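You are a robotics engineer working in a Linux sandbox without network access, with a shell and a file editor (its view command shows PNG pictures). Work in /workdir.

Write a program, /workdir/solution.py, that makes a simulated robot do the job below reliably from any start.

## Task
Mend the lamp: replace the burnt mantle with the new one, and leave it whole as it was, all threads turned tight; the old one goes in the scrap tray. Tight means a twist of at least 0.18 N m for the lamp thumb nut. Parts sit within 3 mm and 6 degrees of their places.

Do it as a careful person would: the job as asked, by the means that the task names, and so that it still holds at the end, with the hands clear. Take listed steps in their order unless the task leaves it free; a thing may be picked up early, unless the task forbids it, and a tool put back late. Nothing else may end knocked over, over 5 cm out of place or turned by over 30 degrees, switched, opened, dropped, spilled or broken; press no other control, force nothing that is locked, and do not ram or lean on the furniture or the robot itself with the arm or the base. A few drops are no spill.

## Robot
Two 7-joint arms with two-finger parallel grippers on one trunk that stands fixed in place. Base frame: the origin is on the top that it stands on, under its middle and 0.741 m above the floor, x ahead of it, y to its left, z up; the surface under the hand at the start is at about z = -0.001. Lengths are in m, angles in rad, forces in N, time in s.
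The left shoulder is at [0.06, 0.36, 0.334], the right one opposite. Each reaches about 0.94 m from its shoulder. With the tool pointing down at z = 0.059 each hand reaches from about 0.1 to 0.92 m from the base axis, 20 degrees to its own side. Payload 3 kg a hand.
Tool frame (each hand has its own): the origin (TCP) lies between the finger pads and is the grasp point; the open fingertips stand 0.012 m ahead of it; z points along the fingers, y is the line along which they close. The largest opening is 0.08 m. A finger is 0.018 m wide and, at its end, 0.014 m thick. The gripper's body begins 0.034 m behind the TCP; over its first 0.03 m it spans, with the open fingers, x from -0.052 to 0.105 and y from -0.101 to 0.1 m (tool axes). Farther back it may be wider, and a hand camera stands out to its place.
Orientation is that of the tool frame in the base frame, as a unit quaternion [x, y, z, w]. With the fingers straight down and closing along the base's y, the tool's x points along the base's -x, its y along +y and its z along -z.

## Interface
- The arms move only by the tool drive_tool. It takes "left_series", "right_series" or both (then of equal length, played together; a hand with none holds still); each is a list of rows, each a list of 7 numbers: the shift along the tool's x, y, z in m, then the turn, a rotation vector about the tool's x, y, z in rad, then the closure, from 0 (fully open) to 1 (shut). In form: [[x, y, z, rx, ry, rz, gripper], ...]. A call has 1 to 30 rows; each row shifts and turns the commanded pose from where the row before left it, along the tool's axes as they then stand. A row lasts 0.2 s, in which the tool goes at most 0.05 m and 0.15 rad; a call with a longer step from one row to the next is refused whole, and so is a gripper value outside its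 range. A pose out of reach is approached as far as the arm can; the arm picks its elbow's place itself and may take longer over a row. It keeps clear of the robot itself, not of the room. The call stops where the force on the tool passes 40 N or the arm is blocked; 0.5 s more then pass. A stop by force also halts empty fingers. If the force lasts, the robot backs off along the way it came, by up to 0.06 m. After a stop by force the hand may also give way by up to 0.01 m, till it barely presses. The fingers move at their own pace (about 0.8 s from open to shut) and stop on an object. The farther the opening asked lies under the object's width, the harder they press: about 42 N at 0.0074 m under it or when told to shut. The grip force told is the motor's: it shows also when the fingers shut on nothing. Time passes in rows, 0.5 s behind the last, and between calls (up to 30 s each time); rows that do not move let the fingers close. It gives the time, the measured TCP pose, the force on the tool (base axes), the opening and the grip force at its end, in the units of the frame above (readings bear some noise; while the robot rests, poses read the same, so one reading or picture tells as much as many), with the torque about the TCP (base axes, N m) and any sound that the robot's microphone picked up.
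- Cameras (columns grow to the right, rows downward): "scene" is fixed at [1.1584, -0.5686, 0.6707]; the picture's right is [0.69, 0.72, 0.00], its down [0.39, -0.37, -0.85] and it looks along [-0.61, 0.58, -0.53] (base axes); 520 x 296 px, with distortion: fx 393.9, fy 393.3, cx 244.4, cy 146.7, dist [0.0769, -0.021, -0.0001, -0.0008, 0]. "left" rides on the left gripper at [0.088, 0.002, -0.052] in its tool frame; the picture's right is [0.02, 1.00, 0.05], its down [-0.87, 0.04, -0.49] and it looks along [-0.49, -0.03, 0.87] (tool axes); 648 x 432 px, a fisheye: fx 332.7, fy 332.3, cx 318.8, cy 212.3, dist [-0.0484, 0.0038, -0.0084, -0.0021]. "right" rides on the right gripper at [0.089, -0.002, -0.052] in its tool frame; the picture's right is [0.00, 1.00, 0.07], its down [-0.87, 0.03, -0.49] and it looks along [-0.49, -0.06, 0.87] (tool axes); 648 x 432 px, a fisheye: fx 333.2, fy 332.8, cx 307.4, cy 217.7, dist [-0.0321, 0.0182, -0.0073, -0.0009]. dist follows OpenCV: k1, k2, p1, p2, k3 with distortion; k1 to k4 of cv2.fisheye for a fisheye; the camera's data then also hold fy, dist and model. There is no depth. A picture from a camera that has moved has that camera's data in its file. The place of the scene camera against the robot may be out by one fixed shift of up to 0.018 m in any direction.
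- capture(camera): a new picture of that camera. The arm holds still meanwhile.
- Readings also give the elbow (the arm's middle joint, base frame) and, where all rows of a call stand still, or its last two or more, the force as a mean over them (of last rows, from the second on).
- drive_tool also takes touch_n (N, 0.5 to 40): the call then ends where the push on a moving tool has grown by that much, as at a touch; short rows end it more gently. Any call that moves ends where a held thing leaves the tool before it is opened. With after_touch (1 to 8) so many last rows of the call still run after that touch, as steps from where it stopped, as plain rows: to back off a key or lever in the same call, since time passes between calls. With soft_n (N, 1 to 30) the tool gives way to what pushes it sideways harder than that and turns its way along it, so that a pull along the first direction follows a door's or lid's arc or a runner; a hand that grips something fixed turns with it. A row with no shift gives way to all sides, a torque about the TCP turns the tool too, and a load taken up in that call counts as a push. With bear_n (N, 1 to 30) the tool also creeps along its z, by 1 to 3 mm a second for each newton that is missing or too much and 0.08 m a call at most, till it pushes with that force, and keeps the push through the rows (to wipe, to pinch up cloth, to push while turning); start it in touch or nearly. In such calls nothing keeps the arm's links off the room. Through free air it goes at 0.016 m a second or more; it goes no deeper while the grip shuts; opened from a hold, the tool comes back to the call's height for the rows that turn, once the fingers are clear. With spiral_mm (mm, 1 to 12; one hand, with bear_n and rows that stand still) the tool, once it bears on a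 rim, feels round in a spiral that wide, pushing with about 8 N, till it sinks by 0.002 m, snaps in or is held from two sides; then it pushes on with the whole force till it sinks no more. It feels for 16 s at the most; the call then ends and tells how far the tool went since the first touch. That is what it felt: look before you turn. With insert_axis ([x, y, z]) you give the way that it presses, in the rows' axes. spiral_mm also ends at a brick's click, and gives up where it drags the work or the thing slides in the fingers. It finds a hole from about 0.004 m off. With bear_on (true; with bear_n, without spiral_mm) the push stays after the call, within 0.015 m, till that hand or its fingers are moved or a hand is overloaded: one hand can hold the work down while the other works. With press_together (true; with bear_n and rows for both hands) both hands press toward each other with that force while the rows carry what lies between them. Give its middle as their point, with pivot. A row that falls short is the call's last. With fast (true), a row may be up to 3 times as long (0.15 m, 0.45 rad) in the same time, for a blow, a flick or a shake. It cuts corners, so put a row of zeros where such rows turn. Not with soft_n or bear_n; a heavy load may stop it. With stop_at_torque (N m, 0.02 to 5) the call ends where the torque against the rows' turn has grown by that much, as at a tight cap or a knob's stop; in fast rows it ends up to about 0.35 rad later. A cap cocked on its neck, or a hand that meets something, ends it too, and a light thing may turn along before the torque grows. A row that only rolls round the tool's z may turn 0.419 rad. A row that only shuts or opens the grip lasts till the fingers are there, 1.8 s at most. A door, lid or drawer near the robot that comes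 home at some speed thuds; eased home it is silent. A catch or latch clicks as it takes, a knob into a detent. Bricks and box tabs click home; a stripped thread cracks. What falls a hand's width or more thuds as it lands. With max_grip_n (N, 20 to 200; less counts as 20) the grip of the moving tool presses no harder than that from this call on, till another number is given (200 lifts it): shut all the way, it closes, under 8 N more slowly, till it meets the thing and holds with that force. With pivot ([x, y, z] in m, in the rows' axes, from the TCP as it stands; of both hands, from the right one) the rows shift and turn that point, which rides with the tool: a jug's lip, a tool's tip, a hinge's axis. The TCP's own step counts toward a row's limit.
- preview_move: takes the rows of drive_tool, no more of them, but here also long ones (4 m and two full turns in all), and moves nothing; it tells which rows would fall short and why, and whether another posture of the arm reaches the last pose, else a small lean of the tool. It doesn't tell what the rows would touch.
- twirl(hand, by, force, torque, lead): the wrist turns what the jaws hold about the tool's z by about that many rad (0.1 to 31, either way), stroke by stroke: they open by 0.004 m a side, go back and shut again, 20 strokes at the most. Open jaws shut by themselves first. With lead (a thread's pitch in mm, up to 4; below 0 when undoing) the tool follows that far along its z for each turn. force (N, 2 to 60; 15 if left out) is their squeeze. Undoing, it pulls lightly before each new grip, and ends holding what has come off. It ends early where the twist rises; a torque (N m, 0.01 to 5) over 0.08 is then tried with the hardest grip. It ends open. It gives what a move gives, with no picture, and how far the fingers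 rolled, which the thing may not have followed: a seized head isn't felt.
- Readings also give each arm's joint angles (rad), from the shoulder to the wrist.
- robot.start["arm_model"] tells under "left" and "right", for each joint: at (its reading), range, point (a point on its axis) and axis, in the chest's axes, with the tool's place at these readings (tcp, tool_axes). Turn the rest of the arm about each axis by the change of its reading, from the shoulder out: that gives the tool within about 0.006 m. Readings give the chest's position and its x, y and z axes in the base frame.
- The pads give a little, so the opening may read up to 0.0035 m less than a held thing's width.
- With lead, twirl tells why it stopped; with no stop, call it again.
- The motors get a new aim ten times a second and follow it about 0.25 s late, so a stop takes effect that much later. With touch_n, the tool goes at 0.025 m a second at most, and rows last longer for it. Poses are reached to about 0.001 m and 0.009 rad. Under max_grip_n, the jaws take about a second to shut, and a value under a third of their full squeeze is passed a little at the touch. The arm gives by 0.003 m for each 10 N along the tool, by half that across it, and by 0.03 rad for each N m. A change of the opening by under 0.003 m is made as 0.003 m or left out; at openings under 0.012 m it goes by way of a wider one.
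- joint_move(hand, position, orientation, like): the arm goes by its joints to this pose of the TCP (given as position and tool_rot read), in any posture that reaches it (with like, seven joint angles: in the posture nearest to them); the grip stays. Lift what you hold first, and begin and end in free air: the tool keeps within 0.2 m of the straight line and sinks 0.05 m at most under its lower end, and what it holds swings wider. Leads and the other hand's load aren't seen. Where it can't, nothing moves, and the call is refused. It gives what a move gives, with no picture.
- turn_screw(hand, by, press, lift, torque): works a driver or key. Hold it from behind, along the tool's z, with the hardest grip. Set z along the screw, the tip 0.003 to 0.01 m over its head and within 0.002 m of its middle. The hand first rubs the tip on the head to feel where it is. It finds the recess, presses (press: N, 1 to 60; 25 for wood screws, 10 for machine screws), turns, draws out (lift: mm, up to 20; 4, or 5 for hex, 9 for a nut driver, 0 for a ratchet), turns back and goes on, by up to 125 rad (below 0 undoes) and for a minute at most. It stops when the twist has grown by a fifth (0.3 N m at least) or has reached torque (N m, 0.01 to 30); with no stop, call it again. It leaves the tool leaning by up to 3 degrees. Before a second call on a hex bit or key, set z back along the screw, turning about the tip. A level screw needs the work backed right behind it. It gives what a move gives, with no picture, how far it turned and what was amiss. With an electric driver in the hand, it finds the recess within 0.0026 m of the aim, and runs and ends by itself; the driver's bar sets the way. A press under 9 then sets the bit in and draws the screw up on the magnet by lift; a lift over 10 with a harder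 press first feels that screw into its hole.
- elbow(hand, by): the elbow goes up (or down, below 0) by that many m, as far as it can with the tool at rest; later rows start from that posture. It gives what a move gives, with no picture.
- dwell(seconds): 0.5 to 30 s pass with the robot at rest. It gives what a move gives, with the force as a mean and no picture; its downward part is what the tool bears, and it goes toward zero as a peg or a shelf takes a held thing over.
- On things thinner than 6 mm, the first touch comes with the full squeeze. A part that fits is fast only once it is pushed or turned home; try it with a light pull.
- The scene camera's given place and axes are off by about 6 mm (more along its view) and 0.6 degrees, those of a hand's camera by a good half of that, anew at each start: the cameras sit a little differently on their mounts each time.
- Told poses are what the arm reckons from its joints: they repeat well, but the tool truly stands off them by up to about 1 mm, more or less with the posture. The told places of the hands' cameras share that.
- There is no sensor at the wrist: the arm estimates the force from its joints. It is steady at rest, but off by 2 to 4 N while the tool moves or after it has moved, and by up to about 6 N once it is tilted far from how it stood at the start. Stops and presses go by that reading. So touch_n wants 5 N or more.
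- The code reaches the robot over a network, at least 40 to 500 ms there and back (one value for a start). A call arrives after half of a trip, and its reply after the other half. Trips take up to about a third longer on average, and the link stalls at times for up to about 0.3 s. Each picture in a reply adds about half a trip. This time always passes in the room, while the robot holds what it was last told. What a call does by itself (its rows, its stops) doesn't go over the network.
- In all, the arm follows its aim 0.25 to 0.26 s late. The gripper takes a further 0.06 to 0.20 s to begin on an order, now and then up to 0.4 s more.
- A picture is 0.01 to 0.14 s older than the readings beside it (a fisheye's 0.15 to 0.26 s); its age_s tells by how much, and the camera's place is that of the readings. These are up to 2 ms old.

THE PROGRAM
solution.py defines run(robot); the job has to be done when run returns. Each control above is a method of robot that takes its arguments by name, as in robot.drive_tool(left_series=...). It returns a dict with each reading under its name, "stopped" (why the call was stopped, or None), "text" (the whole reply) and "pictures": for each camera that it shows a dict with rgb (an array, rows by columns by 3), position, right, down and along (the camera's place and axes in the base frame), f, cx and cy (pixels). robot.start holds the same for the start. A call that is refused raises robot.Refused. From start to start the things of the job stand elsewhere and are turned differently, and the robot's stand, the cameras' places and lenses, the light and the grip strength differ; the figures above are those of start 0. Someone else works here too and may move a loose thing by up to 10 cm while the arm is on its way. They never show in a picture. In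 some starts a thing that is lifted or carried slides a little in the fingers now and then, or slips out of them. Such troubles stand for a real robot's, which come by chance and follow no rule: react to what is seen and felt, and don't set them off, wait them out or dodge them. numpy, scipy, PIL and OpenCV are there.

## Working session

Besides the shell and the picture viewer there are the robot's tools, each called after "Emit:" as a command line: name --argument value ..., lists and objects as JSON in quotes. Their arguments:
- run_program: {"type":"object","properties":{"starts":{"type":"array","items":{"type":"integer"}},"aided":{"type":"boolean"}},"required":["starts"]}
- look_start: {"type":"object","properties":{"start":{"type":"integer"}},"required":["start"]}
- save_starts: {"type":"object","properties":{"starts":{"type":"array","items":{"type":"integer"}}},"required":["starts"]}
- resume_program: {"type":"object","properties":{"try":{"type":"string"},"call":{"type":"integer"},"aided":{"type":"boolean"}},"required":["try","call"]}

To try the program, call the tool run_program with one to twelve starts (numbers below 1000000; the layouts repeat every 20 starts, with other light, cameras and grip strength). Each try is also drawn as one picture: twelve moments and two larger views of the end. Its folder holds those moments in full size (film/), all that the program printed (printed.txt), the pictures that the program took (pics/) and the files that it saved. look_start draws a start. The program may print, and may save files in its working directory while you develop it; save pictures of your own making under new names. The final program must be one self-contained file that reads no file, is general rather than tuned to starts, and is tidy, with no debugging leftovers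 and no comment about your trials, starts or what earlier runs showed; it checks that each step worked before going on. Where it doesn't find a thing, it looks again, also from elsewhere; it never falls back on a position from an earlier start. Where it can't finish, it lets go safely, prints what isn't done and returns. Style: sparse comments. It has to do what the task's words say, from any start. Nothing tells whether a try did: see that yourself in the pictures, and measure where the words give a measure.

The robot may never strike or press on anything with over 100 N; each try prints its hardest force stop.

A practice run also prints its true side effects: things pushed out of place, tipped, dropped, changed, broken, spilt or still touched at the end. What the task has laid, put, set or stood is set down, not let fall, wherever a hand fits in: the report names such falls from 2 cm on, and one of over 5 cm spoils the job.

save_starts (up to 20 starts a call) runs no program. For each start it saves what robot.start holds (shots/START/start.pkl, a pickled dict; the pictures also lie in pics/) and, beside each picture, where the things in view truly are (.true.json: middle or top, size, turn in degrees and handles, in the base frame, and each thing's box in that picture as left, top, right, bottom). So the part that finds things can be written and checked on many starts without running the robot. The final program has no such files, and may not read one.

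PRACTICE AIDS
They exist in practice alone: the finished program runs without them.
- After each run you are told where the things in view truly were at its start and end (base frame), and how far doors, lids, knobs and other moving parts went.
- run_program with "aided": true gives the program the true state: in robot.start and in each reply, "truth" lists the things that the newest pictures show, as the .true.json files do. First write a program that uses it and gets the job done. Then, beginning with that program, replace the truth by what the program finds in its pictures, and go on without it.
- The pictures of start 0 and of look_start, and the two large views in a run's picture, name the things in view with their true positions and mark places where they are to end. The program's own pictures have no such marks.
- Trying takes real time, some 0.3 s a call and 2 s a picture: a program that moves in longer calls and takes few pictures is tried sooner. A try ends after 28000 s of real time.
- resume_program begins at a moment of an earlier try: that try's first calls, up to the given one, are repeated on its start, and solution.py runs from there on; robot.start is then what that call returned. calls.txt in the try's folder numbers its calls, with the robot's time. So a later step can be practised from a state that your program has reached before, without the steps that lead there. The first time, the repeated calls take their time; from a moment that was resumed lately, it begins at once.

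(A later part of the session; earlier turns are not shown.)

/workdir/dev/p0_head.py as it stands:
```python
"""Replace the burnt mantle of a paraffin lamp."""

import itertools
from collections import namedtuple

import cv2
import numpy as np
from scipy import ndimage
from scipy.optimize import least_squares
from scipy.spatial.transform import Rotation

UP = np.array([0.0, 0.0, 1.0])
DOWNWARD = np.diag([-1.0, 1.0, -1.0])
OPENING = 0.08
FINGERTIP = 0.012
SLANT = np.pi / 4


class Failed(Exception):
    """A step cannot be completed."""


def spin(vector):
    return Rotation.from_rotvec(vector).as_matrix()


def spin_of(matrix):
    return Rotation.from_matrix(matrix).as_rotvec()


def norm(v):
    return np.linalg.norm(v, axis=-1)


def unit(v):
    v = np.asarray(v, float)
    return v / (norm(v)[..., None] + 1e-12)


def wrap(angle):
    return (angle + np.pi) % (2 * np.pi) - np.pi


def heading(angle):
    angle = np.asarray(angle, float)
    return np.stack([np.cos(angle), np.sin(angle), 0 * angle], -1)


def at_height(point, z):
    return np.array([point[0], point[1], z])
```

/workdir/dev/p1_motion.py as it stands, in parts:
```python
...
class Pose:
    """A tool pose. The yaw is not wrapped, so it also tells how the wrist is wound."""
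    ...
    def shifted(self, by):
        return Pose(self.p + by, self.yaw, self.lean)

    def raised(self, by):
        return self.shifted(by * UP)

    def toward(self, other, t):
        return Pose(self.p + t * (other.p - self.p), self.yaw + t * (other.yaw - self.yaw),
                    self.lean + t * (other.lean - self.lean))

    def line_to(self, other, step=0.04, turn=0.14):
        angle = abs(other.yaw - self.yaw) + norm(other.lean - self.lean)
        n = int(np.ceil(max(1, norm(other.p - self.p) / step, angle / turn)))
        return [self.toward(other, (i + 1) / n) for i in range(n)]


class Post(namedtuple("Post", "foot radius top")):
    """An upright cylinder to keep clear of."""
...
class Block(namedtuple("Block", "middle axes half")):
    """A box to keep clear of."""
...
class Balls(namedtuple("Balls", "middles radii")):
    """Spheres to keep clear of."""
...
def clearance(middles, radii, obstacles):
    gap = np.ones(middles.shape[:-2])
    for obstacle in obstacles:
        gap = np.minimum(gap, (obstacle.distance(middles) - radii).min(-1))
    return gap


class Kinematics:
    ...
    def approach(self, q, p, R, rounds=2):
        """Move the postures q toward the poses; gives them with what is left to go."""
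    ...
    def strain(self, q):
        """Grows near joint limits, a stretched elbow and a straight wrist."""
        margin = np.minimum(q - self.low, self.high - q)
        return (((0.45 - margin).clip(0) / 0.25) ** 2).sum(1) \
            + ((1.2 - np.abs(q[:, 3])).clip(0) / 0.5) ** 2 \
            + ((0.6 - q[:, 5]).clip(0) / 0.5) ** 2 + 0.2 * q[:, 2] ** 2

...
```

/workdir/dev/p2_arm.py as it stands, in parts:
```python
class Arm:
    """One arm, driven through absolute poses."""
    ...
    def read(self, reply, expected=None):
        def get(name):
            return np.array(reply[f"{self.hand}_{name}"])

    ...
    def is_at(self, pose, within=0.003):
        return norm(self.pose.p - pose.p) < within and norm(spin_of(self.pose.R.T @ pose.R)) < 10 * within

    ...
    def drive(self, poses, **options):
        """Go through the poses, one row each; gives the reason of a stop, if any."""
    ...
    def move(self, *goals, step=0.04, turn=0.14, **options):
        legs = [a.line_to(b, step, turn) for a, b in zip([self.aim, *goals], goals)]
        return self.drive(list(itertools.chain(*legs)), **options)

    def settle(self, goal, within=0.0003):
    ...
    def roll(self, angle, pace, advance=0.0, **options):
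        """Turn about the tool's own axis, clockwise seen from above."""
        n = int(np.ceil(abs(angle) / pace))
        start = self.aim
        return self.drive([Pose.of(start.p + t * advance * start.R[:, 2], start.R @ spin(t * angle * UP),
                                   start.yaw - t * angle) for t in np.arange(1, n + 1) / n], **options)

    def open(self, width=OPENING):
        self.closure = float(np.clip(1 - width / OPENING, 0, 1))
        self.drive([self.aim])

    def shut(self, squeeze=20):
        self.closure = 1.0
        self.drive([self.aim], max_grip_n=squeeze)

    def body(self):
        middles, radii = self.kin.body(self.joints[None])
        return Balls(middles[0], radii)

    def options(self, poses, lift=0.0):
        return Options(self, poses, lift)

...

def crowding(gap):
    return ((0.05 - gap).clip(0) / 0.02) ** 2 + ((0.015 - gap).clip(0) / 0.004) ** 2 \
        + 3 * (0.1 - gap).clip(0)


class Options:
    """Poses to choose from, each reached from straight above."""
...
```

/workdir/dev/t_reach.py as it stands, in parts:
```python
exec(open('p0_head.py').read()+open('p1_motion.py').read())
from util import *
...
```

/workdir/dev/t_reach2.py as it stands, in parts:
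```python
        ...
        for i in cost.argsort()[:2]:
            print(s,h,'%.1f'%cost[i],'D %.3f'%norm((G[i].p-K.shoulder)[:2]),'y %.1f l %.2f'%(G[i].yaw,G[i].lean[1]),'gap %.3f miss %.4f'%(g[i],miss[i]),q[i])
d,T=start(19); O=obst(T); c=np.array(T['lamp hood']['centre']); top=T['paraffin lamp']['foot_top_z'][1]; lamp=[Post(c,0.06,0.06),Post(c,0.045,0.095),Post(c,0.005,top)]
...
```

```bash
cd /workdir/dev && cat > p3_bench.py <<'E'

# ---------------------------------------------------------------- the lamp and the bench

# Proportions at scale 1. A part is gripped `depth` under its top, where it is `width` wide,
# with the tool leaning by `lean`; `seat` is the height of its foot on the lamp.
Part = namedtuple("Part", "name height radius width depth lean seat")
NUT = Part("thumb nut", 0.014, 0.013, 0.0255, 0.0025, 0.0, 0.1728)
HOOD = Part("hood", 0.0317, 0.04, 0.0365, 0.005, 0.0, 0.1412)
GLOBE = Part("globe", 0.0688, 0.028, 0.0557, 0.009, SLANT, 0.0781)
BURNT = Part("burnt mantle", 0.041, 0.0126, 0.0245, 0.012, SLANT, 0.093)
FRESH = BURNT._replace(name="new mantle")
ROD_TOP = 0.1836
PITCH = 0.00114
TRAY = np.array([0.062, 0.049, 0.0135])


class Place(namedtuple("Place", "foot axis", defaults=[UP])):
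    """Where a round thing is."""

    def seen_from(self, pose):
        return Place((self.foot - pose.p) @ pose.R, self.axis @ pose.R)

    def carried_by(self, pose):
        return Place(pose.p + pose.R @ self.foot, pose.R @ self.axis)


def between(a, b):
    """The shortest turn from one direction to another."""
    return unit(np.cross(a, b)) * np.arctan2(norm(np.cross(a, b)), a @ b)


def upright_pose(grip, foot, yaw):
    """The pose that stands a thing, held at `grip` in the tool frame, on `foot`."""
    pose = Pose(foot, yaw, between(grip.axis, -UP))
    return pose.shifted(-pose.R @ grip.foot)


class Bench:
    """What is known about the things on the table."""

    def __init__(self):
        self.scale = 1.07
        self.lamp = self.tray = self.leaflet = None
        self.fitted = [BURNT, GLOBE, HOOD, NUT]
        self.loose = {}
        self.slack = 0.0
        self.table = []

    def on_table(self, point):
        return at_height(point, self.lamp[2])

    def seat(self, part):
        return self.lamp + (self.scale * part.seat + self.slack * (part is NUT)) * UP

    def grip_of(self, part, lean=None):
        lean = part.lean if lean is None else lean
        axis = np.array([np.sin(lean), 0, -np.cos(lean)])
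        return Place(0.003 * UP - self.scale * (part.height - part.depth) * axis, axis)

    def bulk(self, part, place):
        height, radius = self.scale * part.height, self.scale * part.radius
        ball = min(radius, height / 2)
        round_about = heading(np.arange(6) * np.pi / 3) @ spin(between(UP, place.axis)).T
        middles = [place.foot + h * place.axis + (radius - ball) * round_about for h in (ball, height - ball)]
        return Balls(np.vstack(middles), np.full(12, 1.15 * ball))

    def lamp_bulk(self, foot=None):
        foot = self.lamp if foot is None else foot
        tiers = [(0.066, 0.06), (0.042, 0.087), (0.004, ROD_TOP)] \
            + [(part.radius, part.seat + part.height) for part in self.fitted]
        return [Post(foot, self.scale * r, foot[2] + self.scale * z) for r, z in tiers]

    def fixtures(self):
        return [*self.leaflet, Post((0, 0), 0.022, 0.9), Post((0, 0), 0.05, 0.12)] \
            + [Post((0.06, y), r, top) for y in (-0.36, 0.36) for r, top in ((0.075, 0.4), (0.11, 0.01))]

    def obstacles(self, *but):
        return self.fixtures() + ([] if "lamp" in but else self.lamp_bulk()) \
            + ([] if "tray" in but else [self.tray]) \
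            + [self.bulk(part, place) for part, place in self.loose.items() if part not in but]

    def inside_table(self, points):
        """How far the points lie inside the part of the table that things were seen to stand on."""
        hull = cv2.convexHull(np.float32(self.table)[:, :2].copy())
        return np.array([cv2.pointPolygonTest(hull, (p[0], p[1]), True) for p in points])


def leaflet_blocks(front, yaw, width):
    """The leaning board and its base, from the middle of its front edge."""
    along, back = heading(yaw), heading(yaw + np.pi / 2)
    slope = 0.866 * UP + 0.5 * back
    return [Block(front + 0.365 * width * slope, np.array([along, slope, np.cross(along, slope)]).T,
                  np.array([width / 2, 0.365 * width, 0.003])),
            Block(front + 0.229 * width * back, spin(yaw * UP), np.array([width / 2, 0.229 * width, 0.004]))]
E
python3 - <<'E'
s=open('p2_arm.py').read()
a=s.index("    def options(self"); b=s.index("def crowding")
s=s[:a]+'''    def yaws(self, point, step=0.15):
        """The yaws that the wrist can be wound to over a point."""
        reach = point - self.kin.shoulder
        return np.arctan2(reach[1], reach[0]) \\
            - self.kin.mirror * np.arange(self.kin.low[6], self.kin.high[6], step)

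    def route(self, goal, obstacles, load=None):
        """Waypoints to the goal by the cheapest clear way, and the least clearance on it."""
        start = self.aim
        middle = (start.p + goal.p) / 2
        inward = unit(at_height(self.kin.shoulder - middle, 0))
        aside = np.cross(UP, inward)
        first, last = start.p[2], goal.p[2]
        top = max(first, last)
        levels = [(first, middle[2], last), (first, top, last)] \\
            + [(z, z, z) for z in np.arange(top, max(0.46, top + 0.01), 0.07)]
        ways = []
        for heights, via, timing in itertools.product(
                levels, (0 * UP, 0.1 * inward, -0.1 * inward, 0.1 * aside, -0.1 * aside),
                ((0, 0.5, 1), (0, 1, 1), (0, 0, 1), (1, 1, 1), (0, 0, 0))):
            turns = [start.toward(goal, t) for t in timing]
            ways.append([start, *(Pose(at_height(p, z), t.yaw, t.lean) for p, z, t in
                                  zip((start.p, middle + via, goal.p), heights, turns)), goal])
        cost, gap = self.try_ways(ways, obstacles, load)
        best = np.argmin(cost)
        return [b for a, b in zip(ways[best], ways[best][1:]) if a.apart(b) > 1e-6] or [goal], gap[best]

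    def try_ways(self, ways, obstacles, load):
        """The cost and the least clearance of each way."""
        nodes = np.array([[[*w.p, w.yaw, *w.lean] for w in way] for way in ways]).transpose(1, 0, 2)
        q = np.tile(self.joints, (len(ways), 1))
        least, worst, total = np.ones(len(ways)), np.zeros(len(ways)), np.zeros(len(ways))
        for a, b in zip(nodes, nodes[1:]):
            length = np.maximum(norm((b - a)[:, :3]), 0.2 * norm((b - a)[:, 3:]))
            n = int(np.ceil(length.max() / 0.05))
            for i in range(n):
                node = a + (b - a) * (i + 1) / n
                R = spin(node[:, 3:4] * UP) @ DOWNWARD @ spin(node[:, 4:])
                q, miss = self.kin.approach(q, node[:, :3], R, 3)
                gap = clearance(*self.kin.body(q), obstacles)
                if load is not None:
                    carried = node[:, None, :3] + load.middles @ R.transpose(0, 2, 1)
                    gap = np.minimum(gap, clearance(carried, load.radii, obstacles))
                least = np.minimum(least, gap)
                worst = np.maximum(worst, 0.5 * self.kin.strain(q) + miss / 0.002)
                total += (3 + 5 * crowding(gap)) * length / n
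        return total + worst + crowding(least), least


'''+s[b:]
open('p2_arm.py','w').write(s)
s=open('p1_motion.py').read()
s=s.replace('''    def line_to(''','''    def apart(self, other):
        return norm(other.p - self.p) + 0.2 * (abs(other.yaw - self.yaw) + norm(other.lean - self.lean))

    def line_to(''')
open('p1_motion.py','w').write(s)
E
cat > p5_job.py <<'E'

# ---------------------------------------------------------------- the job

class Dropped(Exception):
    """The fingers have lost their part."""


class Job:
    HOVER = 0.05
    SEARCH = [0 * UP, 0 * UP] + [0.0008 * ring * heading(2 * np.pi * i / (6 * ring))
                                 for ring in (1, 2, 3) for i in range(6 * ring)]

    def __init__(self, robot):
        self.robot = robot
        self.arms = [Arm(robot, "left"), Arm(robot, "right")]
        self.arm = self.arms[0]
        self.bench = Bench()
        self.eyes = Eyes(robot, self.bench)
        self.held = self.grip = None
        self.home = None

    # -- moving about

    def obstacles(self, *but):
        return self.bench.obstacles(*but) + [arm.body() for arm in self.arms if arm is not self.arm]

    def options(self, grip, foot, lift, arm=None):
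        arm = arm or self.arm
        return Options(arm, [upright_pose(grip, foot, yaw) for yaw in arm.yaws(foot)], lift)

    def clear_of_rod(self, part):
        return self.bench.scale * (ROD_TOP - part.seat) + 0.03

    def lamp_options(self, part, arm=None, shift=0.0):
        return self.options(self.bench.grip_of(part), self.bench.seat(part) + shift,
                            self.clear_of_rod(part), arm)

    def tray_options(self, lean=SLANT, arm=None):
        arm = arm or self.arm
        middle = self.bench.on_table(self.bench.tray.middle) + 0.035 * UP
        nearer = unit(at_height(arm.kin.shoulder - middle, 0))
        grid = np.array(list(itertools.product((0, 0.018), arm.yaws(middle, 0.25), (0, 0.3, 0.55, 0.8, 1.1))))
        options = Options(arm, [Pose(middle + d * nearer, yaw, lean - tip) for d, yaw, tip in grid], 0.05)
        options.effort += 50 * grid[:, 0] + 3 * grid[:, 2]
        return options

    def travel(self, goal):
        for _ in range(3):
            load = self.bench.bulk(self.held, self.grip) if self.held else None
            way, gap = self.arm.route(goal, self.obstacles(), load)
            note("travel", goal.p, "yaw %.2f" % goal.yaw, "gap %.3f" % gap, len(way))  # DEV
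            stopped = self.arm.move(*way)
            note("   at", self.arm.pose.p, self.arm.joints, stopped)  # DEV
            self.check_hold()
            if not stopped and self.arm.is_at(goal, 0.01):
                return
        raise Failed("the arm does not get through")

    def touch_down(self, goal):
        """Lower until something is met; gives how far above the goal that was."""
        self.arm.move(goal.raised(-0.005), step=0.002, touch_n=5)
        note("   touch %.1f mm" % (1e3 * (self.arm.pose.p[2] - goal.p[2])), 1e3 * (self.arm.pose.p - goal.p)[:2], self.arm.force, self.arm.width)  # DEV
        return self.arm.pose.p[2] - goal.p[2]

    def check_hold(self):
        if self.held and self.arm.width < 0.4 * self.held.width:
            raise Dropped

    def take(self, part, grip, squeeze=20):
        self.arm.shut(squeeze)
        note("   take", part.name, self.arm.width, self.arm.force)  # DEV
        if abs(self.arm.width - self.bench.scale * part.width) > 0.004:
            self.arm.open()
            return False
        self.held, self.grip = part, grip
        self.bench.loose.pop(part, None)
        return True

    def let_go(self, rise=HOVER):
        self.arm.open(self.arm.width + 0.014)
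        self.held = self.grip = None
        self.arm.move(self.arm.aim.raised(rise), step=0.02)
        self.arm.open()

    # -- looking

    def look(self, tag):
        return self.eyes.capture(self.arm, self.held, self.grip, tag)

    def look_in_hand(self, tag):
        view = self.look(tag)
        self.check_hold()
        self.grip = self.eyes.held(view, self.held, self.grip)
        return view

    def survey(self):
        views = self.eyes.first_views(self.arms)
        for arm in self.arms:
            side = np.sign(arm.kin.shoulder[1])
            arm.move(Pose(at_height(arm.aim.p, 0.46), arm.aim.yaw),
                     Pose([0.42, 0.3 * side, 0.46], -side * np.pi / 2))
        views += [self.eyes.capture(arm, None, None, "survey") for arm in self.arms]
        self.eyes.survey(views)

    def plan(self):
        """Choose the hand, and where the lamp should stand so as not to be in its way."""
        bench = self.bench
        shifts = np.array([0 * UP] + [r * heading(a * np.pi / 6) for r in (0.06, 0.11, 0.16) for a in range(12)])
        others = bench.obstacles("lamp")
        room = np.minimum(clearance((bench.lamp + shifts + 0.02 * UP)[:, None], 0.11, others),
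                          bench.inside_table(bench.lamp + shifts) - 0.04)
        plans = []
        for arm in self.arms:
            fetching = self.options(bench.grip_of(FRESH), bench.loose[FRESH].foot, 0.1, arm)
            scrapping = self.tray_options(arm=arm)
            costs = np.array([
                fetching.costs(bench.obstacles("lamp", FRESH) + bench.lamp_bulk(bench.lamp + s)).min()
                + scrapping.costs(bench.obstacles("lamp", "tray") + bench.lamp_bulk(bench.lamp + s)).min()
                + (10 + 10 * norm(s) + 1e3 * (r < 0) if s.any() else 0) for s, r in zip(shifts, room)])
            for i in np.argsort(costs)[:3]:
                at_lamp = sum(self.lamp_options(part, arm, shifts[i]).costs(others).min() for part in (NUT, BURNT))
                plans.append((costs[i] + 2 * at_lamp, arm, shifts[i]))
                note("plan", arm.hand, shifts[i], "%.1f %.1f" % (costs[i], at_lamp))  # DEV
        _, self.arm, shift = min(plans, key=lambda plan: plan[0])
        idle = self.arms[self.arm is self.arms[0]]
        outward = 0.8 * np.sign(idle.kin.shoulder[1])
        idle.move(Pose(at_height(idle.kin.shoulder + 0.38 * heading(outward), 0.5), -1.2 * outward))
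        return shift

    def study_lamp(self):
        views = []
        yaws = np.linspace(*self.winding_room(), 4)
        for yaw in sorted(yaws, reverse=self.arm.aim.yaw > yaws.mean()):
            self.travel(self.at_nut(yaw).raised(0.045))
            views.append(self.look("study"))
            self.eyes.lamp(views[-1])
        slanted = self.options(self.bench.grip_of(NUT, SLANT), self.bench.seat(NUT) + 0.04 * UP, 0)
        self.travel(slanted.best(self.obstacles("lamp")).pose)
        views.append(self.look("study slant"))
        self.eyes.calibrate(views)

    # -- the nut

    def at_nut(self, yaw):
        return upright_pose(self.bench.grip_of(NUT), self.bench.seat(NUT), yaw)

    def winding_room(self):
        """The widest range of yaws through which the hand can turn on the nut."""
        options = self.lamp_options(NUT)
        costs = options.costs(self.obstacles("lamp"))
        runs, _ = ndimage.label(costs < costs.min() + 0.6)
        widest = runs == 1 + np.argmax(np.bincount(runs)[1:])
        yaws = np.array([pose.yaw for pose in options.poses])[widest]
        return yaws.min(), yaws.max()

    def over_lamp(self, pose_at):
        """Hover over the lamp until it is seen to be under the hand."""
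        for _ in range(4):
            goal = pose_at()
            self.travel(goal)
            view = self.look_in_hand("over lamp") if self.held else self.look("over lamp")
            self.eyes.lamp(view)
            if norm(pose_at().p - goal.p) < 0.006:
                return
        raise Failed("the lamp does not stay put")

    def reach_nut(self, yaw):
        self.over_lamp(lambda: self.at_nut(yaw).raised(0.04))
        self.arm.move(self.at_nut(yaw), step=0.015)
        self.arm.settle(self.at_nut(yaw))

    def rewind(self, yaw):
        self.arm.open(self.bench.scale * NUT.width + 0.012)
        self.held = None
        self.arm.roll(self.arm.aim.yaw - yaw, 0.41)
        self.arm.settle(self.at_nut(yaw), 0.0006)

    def carry_lamp(self, foot):
        arm, bench = self.arm, self.bench
        self.reach_nut(np.mean(self.winding_room()))
        if not self.take(NUT, bench.grip_of(NUT), 200):
            raise Failed("the lamp could not be gripped")
        goal = arm.aim.shifted(foot - bench.lamp)
        stopped = arm.move(arm.aim.raised(0.008), goal.raised(0.008), step=0.008)
        note("carried", stopped, arm.force, arm.width)  # DEV
        self.touch_down(goal)
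        self.let_go()
        bench.lamp = foot
        self.eyes.lamp(self.look("lamp carried"))

    def undo_nut(self):
        arm, bench = self.arm, self.bench
        low, high = self.winding_room()
        lead = bench.scale * PITCH / (2 * np.pi)
        self.reach_nut(low)
        self.take(NUT, bench.grip_of(NUT), 200)
        self.look("nut gripped")
        arm.drive([arm.aim] * 3, bear_n=12)
        arm.roll(-0.7, 0.1, bear_n=12)
        note("   loosened", arm.pose.p, arm.force, arm.torque)  # DEV
        self.rewind(low)
        left = (0.0072 * bench.scale - bench.slack) / lead
        while left > 0.5:
            angle = min(left, high - low)
            self.take(NUT, bench.grip_of(NUT))
            stopped = arm.roll(-angle, 0.41, -lead * angle)
            bench.slack += lead * angle
            left -= angle
            note("   stroke %.2f" % angle, arm.pose.p, arm.force, arm.torque, arm.joints, stopped)  # DEV
            self.rewind(low)
        self.look("nut loose")
        stopped = arm.call("twirl", by=-20, force=20, lead=-1e3 * bench.scale * PITCH)
        if "come off" not in (stopped or ""):
            raise Failed("the nut does not come off")
        self.held, self.grip, arm.closure = NUT, bench.grip_of(NUT), 1.0
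        bench.fitted.remove(NUT)
        arm.move(arm.aim.raised(0.035), step=0.01, max_grip_n=20)
        self.eyes.lamp(self.look_in_hand("lifted"))

    def screw_nut(self):
        arm, bench = self.arm, self.bench
        low, high = self.winding_room()
        lead = bench.scale * PITCH / (2 * np.pi)
        bench.slack = 0.0082 * bench.scale
        self.slide_on(high, 0.001)
        bench.fitted.append(NUT)
        left = 0.006 * bench.scale / lead
        while left > 0.5:
            angle = min(left, high - low)
            stopped = arm.roll(angle, 0.41, lead * angle)
            bench.slack -= lead * angle
            left -= angle
            note("   stroke %.2f" % angle, arm.pose.p, arm.force, arm.torque, stopped)  # DEV
            self.rewind(high)
            if left > 0.5:
                self.take(NUT, bench.grip_of(NUT))
        self.look("nut nearly down")
        stops = 0
        for _ in range(8):
            self.take(NUT, bench.grip_of(NUT), 200)
            arm.drive([arm.aim] * 3, bear_n=12)
            rest = arm.torque[2]
            stopped = arm.roll(min(high - low, 3.0), 0.1, bear_n=12, stop_at_torque=0.3)
            note("   tighten %.2f" % (high - arm.pose.yaw), arm.pose.p, arm.force, rest, arm.torque, stopped)  # DEV
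            bench.slack = max(0, bench.slack - lead * (high - arm.pose.yaw))
            stops = stops + 1 if stopped else 0
            self.look("tighten")
            if stops == 2:
                break
            self.rewind(high)
        self.let_go()
        self.eyes.lamp(self.look("done"))

    # -- picking and placing

    def take_off(self, part):
        arm, bench = self.arm, self.bench
        grip = bench.grip_of(part)
        yaw = self.lamp_options(part).best(self.obstacles("lamp")).pose.yaw
        lift = self.clear_of_rod(part)
        hover = bench.scale * (ROD_TOP - part.seat - part.height + part.depth) + 0.03
        self.over_lamp(lambda: upright_pose(grip, bench.seat(part), yaw).raised(hover))
        goal = upright_pose(grip, bench.seat(part), yaw)
        arm.move(goal, step=0.015)
        arm.settle(goal)
        if not self.take(part, grip):
            raise Failed(f"the {part.name} could not be gripped")
        bench.fitted.remove(part)
        stopped = arm.move(goal.raised(lift), step=0.008)
        note("   lifted", stopped, arm.force, arm.width)  # DEV
        self.eyes.lamp(self.look_in_hand("lifted"))

    def free_spot(self, part, grip, kept):
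        """A place on the table for a part, out of the way of the moves in `kept`."""
        bench = self.bench
        spots = bench.lamp + np.array([r * heading(a) for r in np.arange(0.13, 0.45, 0.025)
                                       for a in np.arange(0, 2 * np.pi, 0.025 / r)])
        radius = bench.scale * part.radius
        column = spots[:, None] + np.array([[0.005], [bench.scale * part.height]]) * UP
        obstacles = self.obstacles()
        reach = norm((spots - self.arm.kin.shoulder)[:, :2])
        costs = crowding(clearance(column, radius + 0.02, obstacles)) + crowding(clearance(column, radius, kept)) \
            + ((radius + 0.02 - bench.inside_table(spots)).clip(0) / 0.01) ** 2 \
            + 4 * norm(spots - bench.lamp) + ((np.abs(reach - 0.53) - 0.12).clip(0) / 0.08) ** 2
        tried = []
        for _ in range(6):
            i = np.argmin(costs)
            choice = self.options(grip, spots[i], 0.1).best(obstacles)
            tried.append((costs[i] + choice.cost, spots[i], choice))
            costs[norm(spots - spots[i]) < 0.05] = np.inf
        note("   spot", part.name, [(np.round(c, 1).item(), np.round(ch.cost, 1).item()) for c, _, ch in tried])  # DEV
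        return min(tried, key=lambda t: t[0])[1:]

    def ways_to_keep(self):
        bench = self.bench
        kept = [self.lamp_options(BURNT).best(self.obstacles("lamp")).sweep]
        if FRESH in bench.loose:
            fetching = self.options(bench.grip_of(FRESH), bench.loose[FRESH].foot, 0.1)
            kept.append(fetching.best(self.obstacles(FRESH)).sweep)
        if BURNT in bench.fitted:
            kept.append(self.tray_options().best(self.obstacles("tray")).sweep)
        if GLOBE in bench.fitted:
            foot, choice = self.free_spot(GLOBE, bench.grip_of(GLOBE), kept)
            kept += [choice.sweep, bench.bulk(GLOBE, Place(foot))]
        return kept

    def set_aside(self):
        part = self.held
        foot, choice = self.free_spot(part, self.grip, self.ways_to_keep())
        self.travel(choice.pose.raised(self.HOVER))
        self.look_in_hand("over spot")
        goal = upright_pose(self.grip, foot, choice.pose.yaw)
        self.arm.move(goal.raised(0.008), step=0.02)
        self.touch_down(goal)
        self.let_go()
        self.bench.loose[part] = Place(foot)
        self.eyes.part(self.look("set down"), part)

    def scrap(self):
        for _ in range(4):
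            before = self.bench.tray.middle
            goal = self.tray_options(between(self.grip.axis, -UP)[1]).best(self.obstacles("tray")).pose
            self.travel(goal.raised(self.HOVER))
            self.eyes.tray(self.look_in_hand("over tray"))
            if norm(self.bench.tray.middle - before) < 0.008:
                break
        self.arm.move(goal.raised(0.02), step=0.015)
        self.touch_down(goal.raised(-0.012))
        self.let_go()
        self.look("scrapped")

    def pick_up(self, part):
        arm, bench = self.arm, self.bench
        grip = bench.grip_of(part)
        for _ in range(5):
            place = bench.loose[part]
            if place.axis[2] < 0.9:
                raise Failed(f"the {part.name} lies on its side")
            yaw = self.options(grip, place.foot, 0.1).best(self.obstacles(part)).pose.yaw
            self.travel(upright_pose(grip, place.foot, yaw).raised(self.HOVER))
            self.eyes.part(self.look("over part"), part)
            if norm(bench.loose[part].foot - place.foot) > 0.01:
                continue
            goal = upright_pose(grip, bench.loose[part].foot, yaw)
            arm.move(goal.raised(0.04), goal, step=0.015)
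            arm.settle(goal)
            if self.take(part, grip):
                arm.move(goal.raised(self.HOVER), step=0.015)
                self.look_in_hand("picked")
                return
            arm.move(goal.raised(self.HOVER), step=0.015)
        raise Failed(f"the {part.name} could not be picked up")

    def slide_on(self, yaw, enough):
        """Lower the held part over the rod, feeling round where it does not go on."""
        arm, bench, part = self.arm, self.bench, self.held
        free = bench.scale * (ROD_TOP - part.seat) - bench.slack * (part is NUT)
        self.over_lamp(lambda: upright_pose(self.grip, bench.seat(part), yaw).raised(free + 0.02))
        goal = upright_pose(self.grip, bench.seat(part), yaw)
        height = free + 0.003
        for offset in self.SEARCH:
            arm.move(goal.shifted(offset).raised(height), step=0.01)
            arm.settle(goal.shifted(offset).raised(height))
            short = self.touch_down(goal.shifted(offset))
            self.check_hold()
            if short < enough:
                return
            height = short + 0.003
            arm.move(arm.aim.raised(0.003))
        raise Failed(f"the {part.name} does not go on")

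    def put_on(self):
        part, bench = self.held, self.bench
        options = self.options(self.grip, bench.seat(part), self.clear_of_rod(part))
        self.slide_on(options.best(self.obstacles("lamp")).pose.yaw, 0.003)
        self.let_go(bench.scale * (ROD_TOP - part.seat - part.height + part.depth) + 0.03)
        bench.fitted.append(part)
        self.eyes.lamp(self.look("put on"))

    def transfer(self, part, fetch, deliver):
        for _ in range(4):
            try:
                fetch()
                return deliver()
            except Dropped:
                self.held = self.grip = None
                self.arm.open()
                self.eyes.search(self, part)
                fetch = lambda: self.take_off(part) if part in self.bench.fitted else self.pick_up(part)
        raise Failed(f"the {part.name} keeps slipping")

    def run(self):
        bench = self.bench
        self.survey()
        shift = self.plan()
        self.study_lamp()
        home = bench.lamp
        if shift.any():
            self.carry_lamp(home + shift)
        self.transfer(NUT, self.undo_nut, self.set_aside)
        for part in (HOOD, GLOBE):
            self.transfer(part, lambda: self.take_off(part), self.set_aside)
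        self.transfer(BURNT, lambda: self.take_off(BURNT), self.scrap)
        for part in (FRESH, GLOBE, HOOD):
            self.transfer(part, lambda: self.pick_up(part), self.put_on)
        self.transfer(NUT, lambda: self.pick_up(NUT), self.screw_nut)
        if shift.any():
            self.carry_lamp(home)
        self.arm.move(self.arm.aim.raised(0.15))


def run(robot):
    try:
        Job(robot).run()
    except Failed as why:
        print("Not done:", why)
E
cat > x_log.py <<'E'

import pickle, copy, time
np.set_printoptions(precision=4, suppress=True, linewidth=200)
NOW = [0.0]
CALLS = [0]
def note(*a):
    print("%6.1f #%d" % (NOW[0], CALLS[0]), *a)
TRUE = {"thumb nut": "lamp thumb nut", "hood": "lamp hood", "globe": "lamp globe", "burnt mantle": "burnt mantle", "new mantle": "new mantle"}
def truth(r):
    t = r.get('truth') or []
    t = t['things'] if isinstance(t, dict) else t
    return {x['name']: x for x in t}
class Spy:
    def __init__(s, robot):
        s._r = robot; s.start = robot.start; s.Refused = robot.Refused
    def __getattr__(s, name):
        f = getattr(s._r, name)
        def call(**k):
            r = f(**k); CALLS[0] += 1
            NOW[0] = r.get('t', NOW[0])
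            if name != 'capture':
                extra = [l[:170] for l in r['text'].split('\n') if l and not l.startswith(('left', 'right', 'chest', 't:')) and 'changed by as much' not in l]
                if extra: note('      !', name, ' | '.join(extra))
            return r
        return call
_run = run
def run(robot):
    _run(Spy(robot))
    note('end, cpu %.0f' % time.process_time())
E
cat > x_aided.py <<'E'

class Eyes:
    def __init__(s, robot, bench):
        s.robot, s.bench, s.T, s.log = robot, bench, truth(robot.start), []
        pickle.dump(robot.start, open('start.pkl', 'wb'))
    def first_views(s, arms): return []
    def capture(s, arm, held, grip, tag):
        r = s.robot.capture(camera=arm.hand); T = truth(r); b = s.bench
        for n, t in T.items():
            k = 'centre' if 'centre' in t else 'top'
            if n in s.T and norm(np.array(t[k]) - s.T[n][k]) > 0.004 and not (held and TRUE[held.name] == n) and n != getattr(s, 'lastheld', None):
                note('   MOVED', n, s.T[n][k], t[k], s.T[n]['yaw'], t['yaw'], t.get('tilt'))
        s.lastheld = held and TRUE[held.name]
        s.T.update(T)
        s.log.append(dict(n=CALLS[0], tag=tag, hand=arm.hand, p=arm.pose.p, R=arm.pose.R, yaw=arm.pose.yaw, width=arm.width, q=arm.joints, held=held and held.name,
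                          grip=grip and tuple(grip), T=T, all=dict(s.T), fitted=[p.name for p in b.fitted], slack=b.slack, t=NOW[0]))
        pickle.dump(s.log, open('log.pkl', 'wb'))
        if 'nut' in tag or tag in ('tighten', 'done'):
            N, L = s.T['lamp thumb nut'], s.T['paraffin lamp']
            note('   ', tag, 'nut gap %.1f' % (1e3 * (N['foot_top_z'][0] - s.T['lamp hood']['foot_top_z'][1])), 'slack %.1f' % (1e3 * b.slack), 'rel yaw', (N['yaw'] - L['yaw']) % 360, 'lamp yaw', L['yaw'], L['centre'])
        return arm.pose
    def survey(s, views):
        b, T = s.bench, s.T
        L = T['paraffin lamp']; b.scale = (T['lamp hood']['foot_top_z'][1] + L['foot_top_z'][1] + T['lamp globe']['foot_top_z'][1] - 3 * L['foot_top_z'][0]) / (0.1729 + ROD_TOP + 0.1469)
        b.lamp = at_height(T['lamp hood']['centre'], L['foot_top_z'][0])
        s.off = spin(-np.radians(L['yaw']) * UP) @ (b.lamp - L['centre'])
        F = T['leaflet']; W = F['size'][0]; y = np.radians(F['yaw'])
        b.leaflet = leaflet_blocks(b.on_table(F['centre']) - 0.229 * W * heading(y + np.pi / 2), y, W)
        s.tray(None); s.part(None, FRESH)
        ring = heading(np.arange(8) * np.pi / 4)
        corners = np.array([[i, j, 0] for i in (-1, 1) for j in (-1, 1)])
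        b.table = np.vstack([0.05 * ring, b.lamp + 0.06 * ring, b.loose[FRESH].foot + 0.02 * ring] + [k.middle + (corners * k.half) @ k.axes.T for k in (b.tray, b.leaflet[1])])
        note('scale %.3f' % b.scale, b.lamp)
    def calibrate(s, views):
        s.bench.slack = max(0, s.T['lamp thumb nut']['foot_top_z'][0] - s.T['lamp hood']['foot_top_z'][1])
    def lamp(s, view):
        L = s.T['paraffin lamp']; s.bench.lamp = s.bench.on_table(L['centre'] + spin(np.radians(L['yaw']) * UP) @ s.off)
    def tray(s, view):
        t = s.T['scrap']; s.bench.tray = Block(s.bench.on_table(t['top']) + TRAY[2] * UP, spin(np.radians(t['yaw']) * UP), TRAY)
    def part(s, view, part):
        t = s.T[TRUE[part.name]]
        s.bench.loose[part] = Place(s.bench.on_table(t['centre']), UP if t['tilt'] < 10 else heading(0))
    def held(s, pose, part, grip):
        t = s.T[TRUE[part.name]]
        new = Place(np.array(t['centre']) - s.bench.scale * part.height / 2 * UP).seen_from(pose)
        note('   held', part.name, 'off mm', 1e3 * (new.foot - s.bench.grip_of(part).foot), 'tilt', t['tilt'], 'lean', pose.lean[1])
        return new if abs(pose.lean[1] - part.lean) < 0.05 else grip
    def search(s, job, part):
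        s.robot.dwell(seconds=2)
        for a in job.arms: s.capture(a, None, None, 'search')
        s.T.update(truth(s.robot.capture(camera='scene')))
        t = s.T[TRUE[part.name]]
        note('DROPPED', t)
        if norm((t['centre'] - s.bench.lamp)[:2]) < 0.01: s.bench.fitted.append(part)
        else: s.part(None, part)
E
cat p0_head.py p1_motion.py p2_arm.py p3_bench.py p5_job.py x_log.py x_aided.py > ../solution.py && python3 -c "
import sys; sys.path.insert(0,'/workdir'); import solution"
```

```text
(no output)
```

Emit:
run_program --starts '[1,17,19]' --aided true

```text
start 1: the program ran to its end; ended at 185 s after 86 calls; force stops 1, the hardest at 69 N; side effects: pl hood is still touched; picture: runs/011_start1/film.png
truly, at the start (base frame, m): paraffin lamp middle [0.462, -0.045, 0.1], turned 136.0 degrees; new mantle middle [0.596, -0.027, 0.022], turned 108.0 degrees; lamp globe middle [0.468, -0.051, 0.122], turned 136.0 degrees; lamp hood middle [0.468, -0.051, 0.171], turned 136.0 degrees; lamp thumb nut middle [0.468, -0.051, 0.197], turned -2.0 degrees; burnt mantle middle [0.468, -0.051, 0.123], turned 136.0 degrees; scrap top [0.205, -0.068, 0.004], turned 160.0 degrees; leaflet middle [0.429, -0.332, 0.127], turned 170.0 degrees
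truly, at the end (base frame, m): paraffin lamp middle [0.462, -0.045, 0.1], turned 136.0 degrees; new mantle middle [0.596, -0.027, 0.022], turned 108.0 degrees; lamp globe middle [0.468, -0.051, 0.122], turned 136.0 degrees; lamp hood middle [0.148, -0.179, 0.073], turned -163.0 degrees; lamp thumb nut middle [0.338, -0.134, 0.007], turned 118.0 degrees; burnt mantle middle [0.468, -0.051, 0.123], turned 136.0 degrees; scrap top [0.205, -0.068, 0.004], turned 160.0 degrees; scrap tray middle [0.205, -0.068, 0.013], turned 160.0 degrees; leaflet middle [0.429, -0.332, 0.127], turned 170.0 degrees
 ! drive_tool stops so far: 1, the hardest at 69 N
 145.5 #66    at [ 0.3381 -0.1341  0.0671] [ 0.744  0.52   0.295  2.143 -0.3    0.51   1.66 ] None
 145.5 #67    held thumb nut off mm [0.9903 0.6199 1.197 ] tilt 0 lean -0.000785394862979088
 147.3 #68       ! drive_tool stops so far: 1, the hardest at 69 N
 149.3 #69       ! drive_tool stops so far: 1, the hardest at 69 N
 149.3 #69    touch -0.2 mm [0.1548 0.3946] [-0.7  1.3  1.3] 0.0278
 150.4 #70       ! drive_tool stops so far: 1, the hardest at 69 N
 151.7 #71       ! drive_tool stops so far: 1, the hardest at 69 N
 153.1 #72       ! drive_tool stops so far: 1, the hardest at 69 N
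 153.1 #73 travel [ 0.468  -0.051   0.2329] yaw 0.36 gap 0.020 3
 156.8 #74       ! drive_tool stops so far: 1, the hardest at 69 N
 156.8 #74    at [ 0.4686 -0.0513  0.2323] [ 0.504  0.218  0.293  2.066 -0.08   0.869  1.208] None
 158.7 #76       ! drive_tool stops so far: 1, the hardest at 69 N
 159.6 #77       ! drive_tool stops so far: 1, the hardest at 69 N
 160.5 #78       ! drive_tool stops so far: 1, the hardest at 69 N
 161.5 #79       ! drive_tool stops so far: 1, the hardest at 69 N
 164.2 #80       ! drive_tool stops so far: 1, the hardest at 69 N
 164.2 #80    take hood 0.0398 [-0.2 -0.2  1.4]
 166.9 #81       ! drive_tool stops so far: 1, the hardest at 69 N
 166.9 #81    lifted None [ 0.2  3.6 -1.3] 0.0398
 166.9 #82    held hood off mm [0.8573 0.4888 0.1863] tilt 0 lean -0.001604369461955787
 166.9 #82    spot globe [(5.7, 3.1), (5.3, 2.5), (6.0, 0.3), (23.2, 14.5), (23.0, 13.9), (14.7, 0.7)]
 166.9 #82    spot hood [(12.8, 7.9), (263.1, 241.9), (37.8, 3.2), (48.3, 10.9), (41.7, 3.6), (44.5, 1.4)]
 166.9 #82 travel [ 0.1389 -0.1819  0.0823] yaw -5.08 gap 0.003 2
 178.1 #83       ! drive_tool stops so far: 1, the hardest at 69 N
 181.4 #84       ! drive_tool stops so far: 1, the hardest at 69 N
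 181.4 #84    at [ 0.1483 -0.1786  0.0873] [ 0.354  0.796  1.044  2.154 -1.012  0.817 -2.71 ] None
 181.4 #84 travel [ 0.1389 -0.1819  0.0823] yaw -5.08 gap 0.010 3
 183.2 #85       ! drive_tool stops so far: 1, the hardest at 69 N
 183.2 #85    at [ 0.1484 -0.1785  0.0871] [ 0.354  0.796  1.044  2.154 -1.014  0.817 -2.717] None
 183.2 #85 travel [ 0.1389 -0.1819  0.0823] yaw -5.08 gap 0.010 3
 185.0 #86       ! drive_tool stops so far: 1, the hardest at 69 N
 185.0 #86    at [ 0.1484 -0.1785  0.0871] [ 0.354  0.796  1.044  2.154 -1.014  0.817 -2.717] None
Not done: the arm does not get through
 185.0 #86 end, cpu 17

start 17: the program ran to its end; ended at 550 s after 367 calls; force stops 0; side effects: pl mantle is still touched; picture: runs/011_start17/film.png
truly, at the start (base frame, m): paraffin lamp middle [0.659, -0.111, 0.098], turned -2.0 degrees; new mantle middle [0.462, -0.179, 0.018], turned -64.0 degrees; lamp globe middle [0.65, -0.111, 0.121], turned -2.0 degrees; lamp hood middle [0.65, -0.111, 0.171], turned -2.0 degrees; lamp thumb nut middle [0.65, -0.111, 0.197], turned 80.0 degrees; burnt mantle middle [0.65, -0.111, 0.122], turned -2.0 degrees; scrap top [0.855, 0.069, -0.001], turned 13.0 degrees; leaflet middle [0.525, 0.136, 0.135], turned -3.0 degrees
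truly, at the end (base frame, m): paraffin lamp middle [0.6, -0.113, 0.099], turned -4.0 degrees; new mantle middle [0.592, -0.112, 0.136], turned -70.0 degrees; lamp globe middle [0.29, -0.052, 0.034], turned -163.0 degrees; lamp hood middle [0.195, 0.06, 0.013], turned 27.0 degrees; lamp thumb nut middle [0.397, -0.044, 0.003], turned 49.0 degrees; burnt mantle middle [0.828, 0.053, 0.022], turned -122.0 degrees; scrap top [0.855, 0.069, -0.001], turned 13.0 degrees; leaflet middle [0.515, 0.141, 0.135], turned -2.0 degrees; scrap tray middle [0.855, 0.069, 0.009], turned 13.0 degrees
h 50.6 mm [ 0.2029 -0.1927] [0.1 2.1 0.6] 0.0254
 355.4 #187    touch 50.7 mm [-0.2971 -0.6927] [-0.4  0.7  0.7] 0.0251
 361.6 #193    touch 50.5 mm [0.1029 0.2001] [ 2.   1.7 -0.3] 0.0251
 367.9 #199    touch 50.9 mm [-0.0971  0.6929] [2.6 4.5 0.2] 0.0251
 371.3 #202    touch 50.8 mm [-0.2971  0.4929] [1.1 3.3 0.7] 0.0251
 377.7 #208    touch 50.8 mm [-0.7971  0.0001] [-0.2  2.1  1.6] 0.0251
 384.0 #214    touch 50.7 mm [-0.1828 -0.5999] [-2.1  2.   0.2] 0.0251
 390.3 #220    touch 50.8 mm [ 0.5029 -0.4855] [-2.3 -0.5  1.7] 0.0251
 396.5 #226    touch 50.8 mm [ 0.1029 -0.2999] [ 3.3 -0.1  0.5] 0.0251
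 402.8 #232    touch 51.3 mm [ 0.5029 -0.2855] [ 3.5 -0.4  0.9] 0.0251
 409.1 #238    touch 51.4 mm [0.3885 0.1001] [ 5.7  1.7 -0.2] 0.0251
 415.5 #244    touch 50.6 mm [0.3029 0.6001] [ 4.9  2.  -1.8] 0.0251
 420.8 #249    touch 52.0 mm [-0.0115  0.9001] [ 4.2  3.2 -0.4] 0.0251
 427.3 #255    touch 51.1 mm [-0.0971  0.9857] [1.2 5.6 1.5] 0.0251
 433.6 #261    touch 50.9 mm [-0.1971  0.6001] [0.7 4.7 0.6] 0.0251
 439.9 #267    touch 51.1 mm [-0.5971  0.6857] [-1.5  4.   1.5] 0.0251
 446.2 #273    touch 51.5 mm [-0.7828  0.1001] [-0.9  2.4  0.2] 0.0251
 454.9 #279    touch 27.8 mm [0.6029 0.2001] [-1.1  2.1 -1. ] 0.0251
 460.3 #284    touch 28.6 mm [-0.1524 -0.6208] [-1.8  1.2  0.8] 0.0251
 464.9 #288    touch 27.2 mm [-0.0356 -0.6426] [-2.7 -0.9 -1. ] 0.0251
 470.9 #294    touch 28.7 mm [ 0.1029 -0.5784] [-1.  -1.7 -1.8] 0.0251
 477.3 #300    touch 27.9 mm [ 0.1861 -0.4634] [ 0.2 -1.7 -1.4] 0.0251
 482.8 #305    touch 26.3 mm [-0.1804 -0.9634] [ 0.5 -1.8 -1.5] 0.0251
 487.1 #309    touch 27.7 mm [ 0.0029 -0.6784] [ 3.6 -2.6 -2.5] 0.0251
 494.0 #315    touch 24.3 mm [-0.1586 -0.2426] [ 3.5 -0.4 -0.5] 0.0251
 500.5 #321    touch 23.2 mm [-0.0419  0.4792] [ 3.2  0.6 -2. ] 0.0251
 507.0 #327    touch 20.1 mm [0.1029 0.5001] [ 4.1  3.2 -0.6] 0.0248
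 513.5 #333    touch 18.0 mm [0.1581 0.7209] [ 3.   5.2 -0.9] 0.0248
 519.0 #338    touch 15.3 mm [-0.2586  0.7428] [ 2.4  5.1 -0.5] 0.0248
 524.8 #343    touch 11.3 mm [-0.6971  1.1786] [ 0.   3.1 -1.2] 0.0248
 531.3 #349    touch 8.1 mm [-0.7804  1.6636] [-1.2  4.1 -1.8] 0.0248
 534.8 #352    touch 6.1 mm [-0.7139  0.9636] [-2.1  4.4 -2.8] 0.0248
 538.2 #355    touch 7.4 mm [-0.0971  0.1786] [-2.8  2.2 -1.3] 0.0248
 543.2 #360    touch 10.2 mm [-0.9356  0.0428] [-2.4  3.6 -2.6] 0.0248
 549.2 #366    touch 11.7 mm [-0.6524 -0.0791] [-2.9  2.1 -1.5] 0.0251
Not done: the new mantle does not go on
 550.1 #367 end, cpu 27

start 19: the program ran to its end; ended at 228 s after 115 calls; force stops 0; side effects: pl globe is still touched; picture: runs/011_start19/film.png
truly, at the start (base frame, m): paraffin lamp middle [0.188, 0.129, 0.085], turned -62.0 degrees; new mantle middle [0.067, 0.24, 0.013], turned 2.0 degrees; lamp globe middle [0.184, 0.137, 0.106], turned -62.0 degrees; lamp hood middle [0.184, 0.137, 0.151], turned -62.0 degrees; lamp thumb nut middle [0.184, 0.137, 0.175], turned -73.0 degrees; burnt mantle middle [0.184, 0.137, 0.107], turned -62.0 degrees; scrap top [0.349, -0.1, -0.004], turned -92.0 degrees; leaflet middle [0.572, 0.272, 0.122], turned -104.0 degrees
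truly, at the end (base frame, m): paraffin lamp middle [0.249, 0.141, 0.085], turned 6.0 degrees; new mantle middle [0.067, 0.24, 0.013], turned 2.0 degrees; lamp globe middle [0.242, 0.14, 0.242], turned 54.0 degrees; lamp hood middle [0.224, -0.064, 0.009], turned 139.0 degrees; lamp thumb nut middle [0.147, -0.014, 0.0], turned -11.0 degrees; burnt mantle middle [0.241, 0.14, 0.107], turned 8.0 degrees; scrap top [0.349, -0.1, -0.004], turned -92.0 degrees; scrap tray middle [0.349, -0.1, 0.006], turned -92.0 degrees; leaflet middle [0.572, 0.272, 0.122], turned -104.0 degrees
e [(3.1, 1.9), (2.6, 1.3), (2.9, 1.7), (2.5, 1.1), (3.2, 1.7), (2.8, 0.8)]
 149.6 #75    spot thumb nut [(4.1, 3.3), (3.2, 2.3), (40.4, 39.4), (3.0, 2.1), (25.5, 24.3), (3.0, 1.7)]
 149.6 #75 travel [ 0.1443 -0.0149  0.059 ] yaw 3.47 gap 0.035 2
 155.2 #76    at [ 0.1452 -0.016   0.0582] [-0.098  0.546  1.147  2.724 -1.269  0.524 -1.271] None
 155.2 #77    held thumb nut off mm [ 2.9234 -0.0809  0.6772] tilt 1 lean 0.0032655366926782874
 158.6 #79    touch -0.3 mm [ 0.25   -0.5544] [ 0.1 -1.  -0.5] 0.0258
 162.1 #83 travel [0.2401 0.1403 0.2109] yaw 0.97 gap 0.020 4
 169.4 #84    at [0.2396 0.1403 0.211 ] [-0.888 -0.23   2.103  2.253  0.283  0.794  0.052] None
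 174.7 #88    take hood 0.0371 [ 3.4 -2.3 -0.1]
 177.3 #89    lifted None [ 0.7 -0.8 -2.3] 0.0371
 177.3 #90    MOVED burnt mantle [0.184, 0.137, 0.107] [0.241, 0.14, 0.107] -62.0 8.0 0
 177.3 #90    held hood off mm [-0.0805 -0.1628 -0.328 ] tilt 0 lean 0.0008282908641757924
 177.3 #90    spot globe [(45.1, 44.0), (42.9, 41.6), (100.0, 98.1), (113.3, 111.2), (6.6, 4.1), (62.2, 59.7)]
 177.3 #90    spot hood [(283.7, 282.4), (442.2, 440.7), (344.1, 341.3), (158.8, 155.3), (132.7, 128.4), (6.8, 2.1)]
 177.3 #90 travel [ 0.2241 -0.0642  0.0726] yaw 3.36 gap 0.026 4
 188.3 #92    at [ 0.2242 -0.064   0.0738] [-0.487  0.449  1.274  2.8   -1.175  0.471 -1.47 ] None
 188.3 #93    held hood off mm [-0.4244 -0.0666 -1.1301] tilt 0 lean 0.00795775223409492
 191.7 #95    touch -0.7 mm [0.3393 0.6831] [ 0.9 -1.2 -0.6] 0.0371
 195.2 #99 travel [0.2415 0.1418 0.21  ] yaw 0.82 gap 0.019 4
 204.4 #101    at [0.2413 0.1416 0.2104] [-1.407 -0.728  2.36   1.548  0.553  1.885 -0.002] None
 211.0 #107    take globe 0.056 [1.  0.2 2.3]
 215.2 #108    lifted None [ 0.6 -0.3  0.6] 0.056
 215.2 #109    held globe off mm [ 0.564  -0.2307  0.6945] tilt 0 lean 0.783786308387617
 215.2 #109    spot globe [(72.3, 71.2), (37.0, 35.7), (57.1, 55.8), (161.8, 159.9), (110.1, 108.0), (18.8, 16.1)]
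 215.2 #109 travel [0.3916 0.2745 0.1054] yaw 4.29 gap -0.055 3
 221.5 #111    at [0.2418 0.1425 0.2703] [-1.527 -0.524  2.784  1.538 -0.134  1.833 -0.422] None
 221.5 #111 travel [0.3916 0.2745 0.1054] yaw 4.29 gap -0.048 4
 224.6 #113    at [0.2418 0.1425 0.2703] [-1.527 -0.524  2.784  1.538 -0.134  1.833 -0.422] None
 224.6 #113 travel [0.3916 0.2745 0.1054] yaw 4.29 gap -0.048 4
 227.6 #115    at [0.2418 0.1425 0.2703] [-1.527 -0.524  2.784  1.538 -0.134  1.833 -0.422] None
Not done: the arm does not get through
 227.6 #115 end, cpu 24
```

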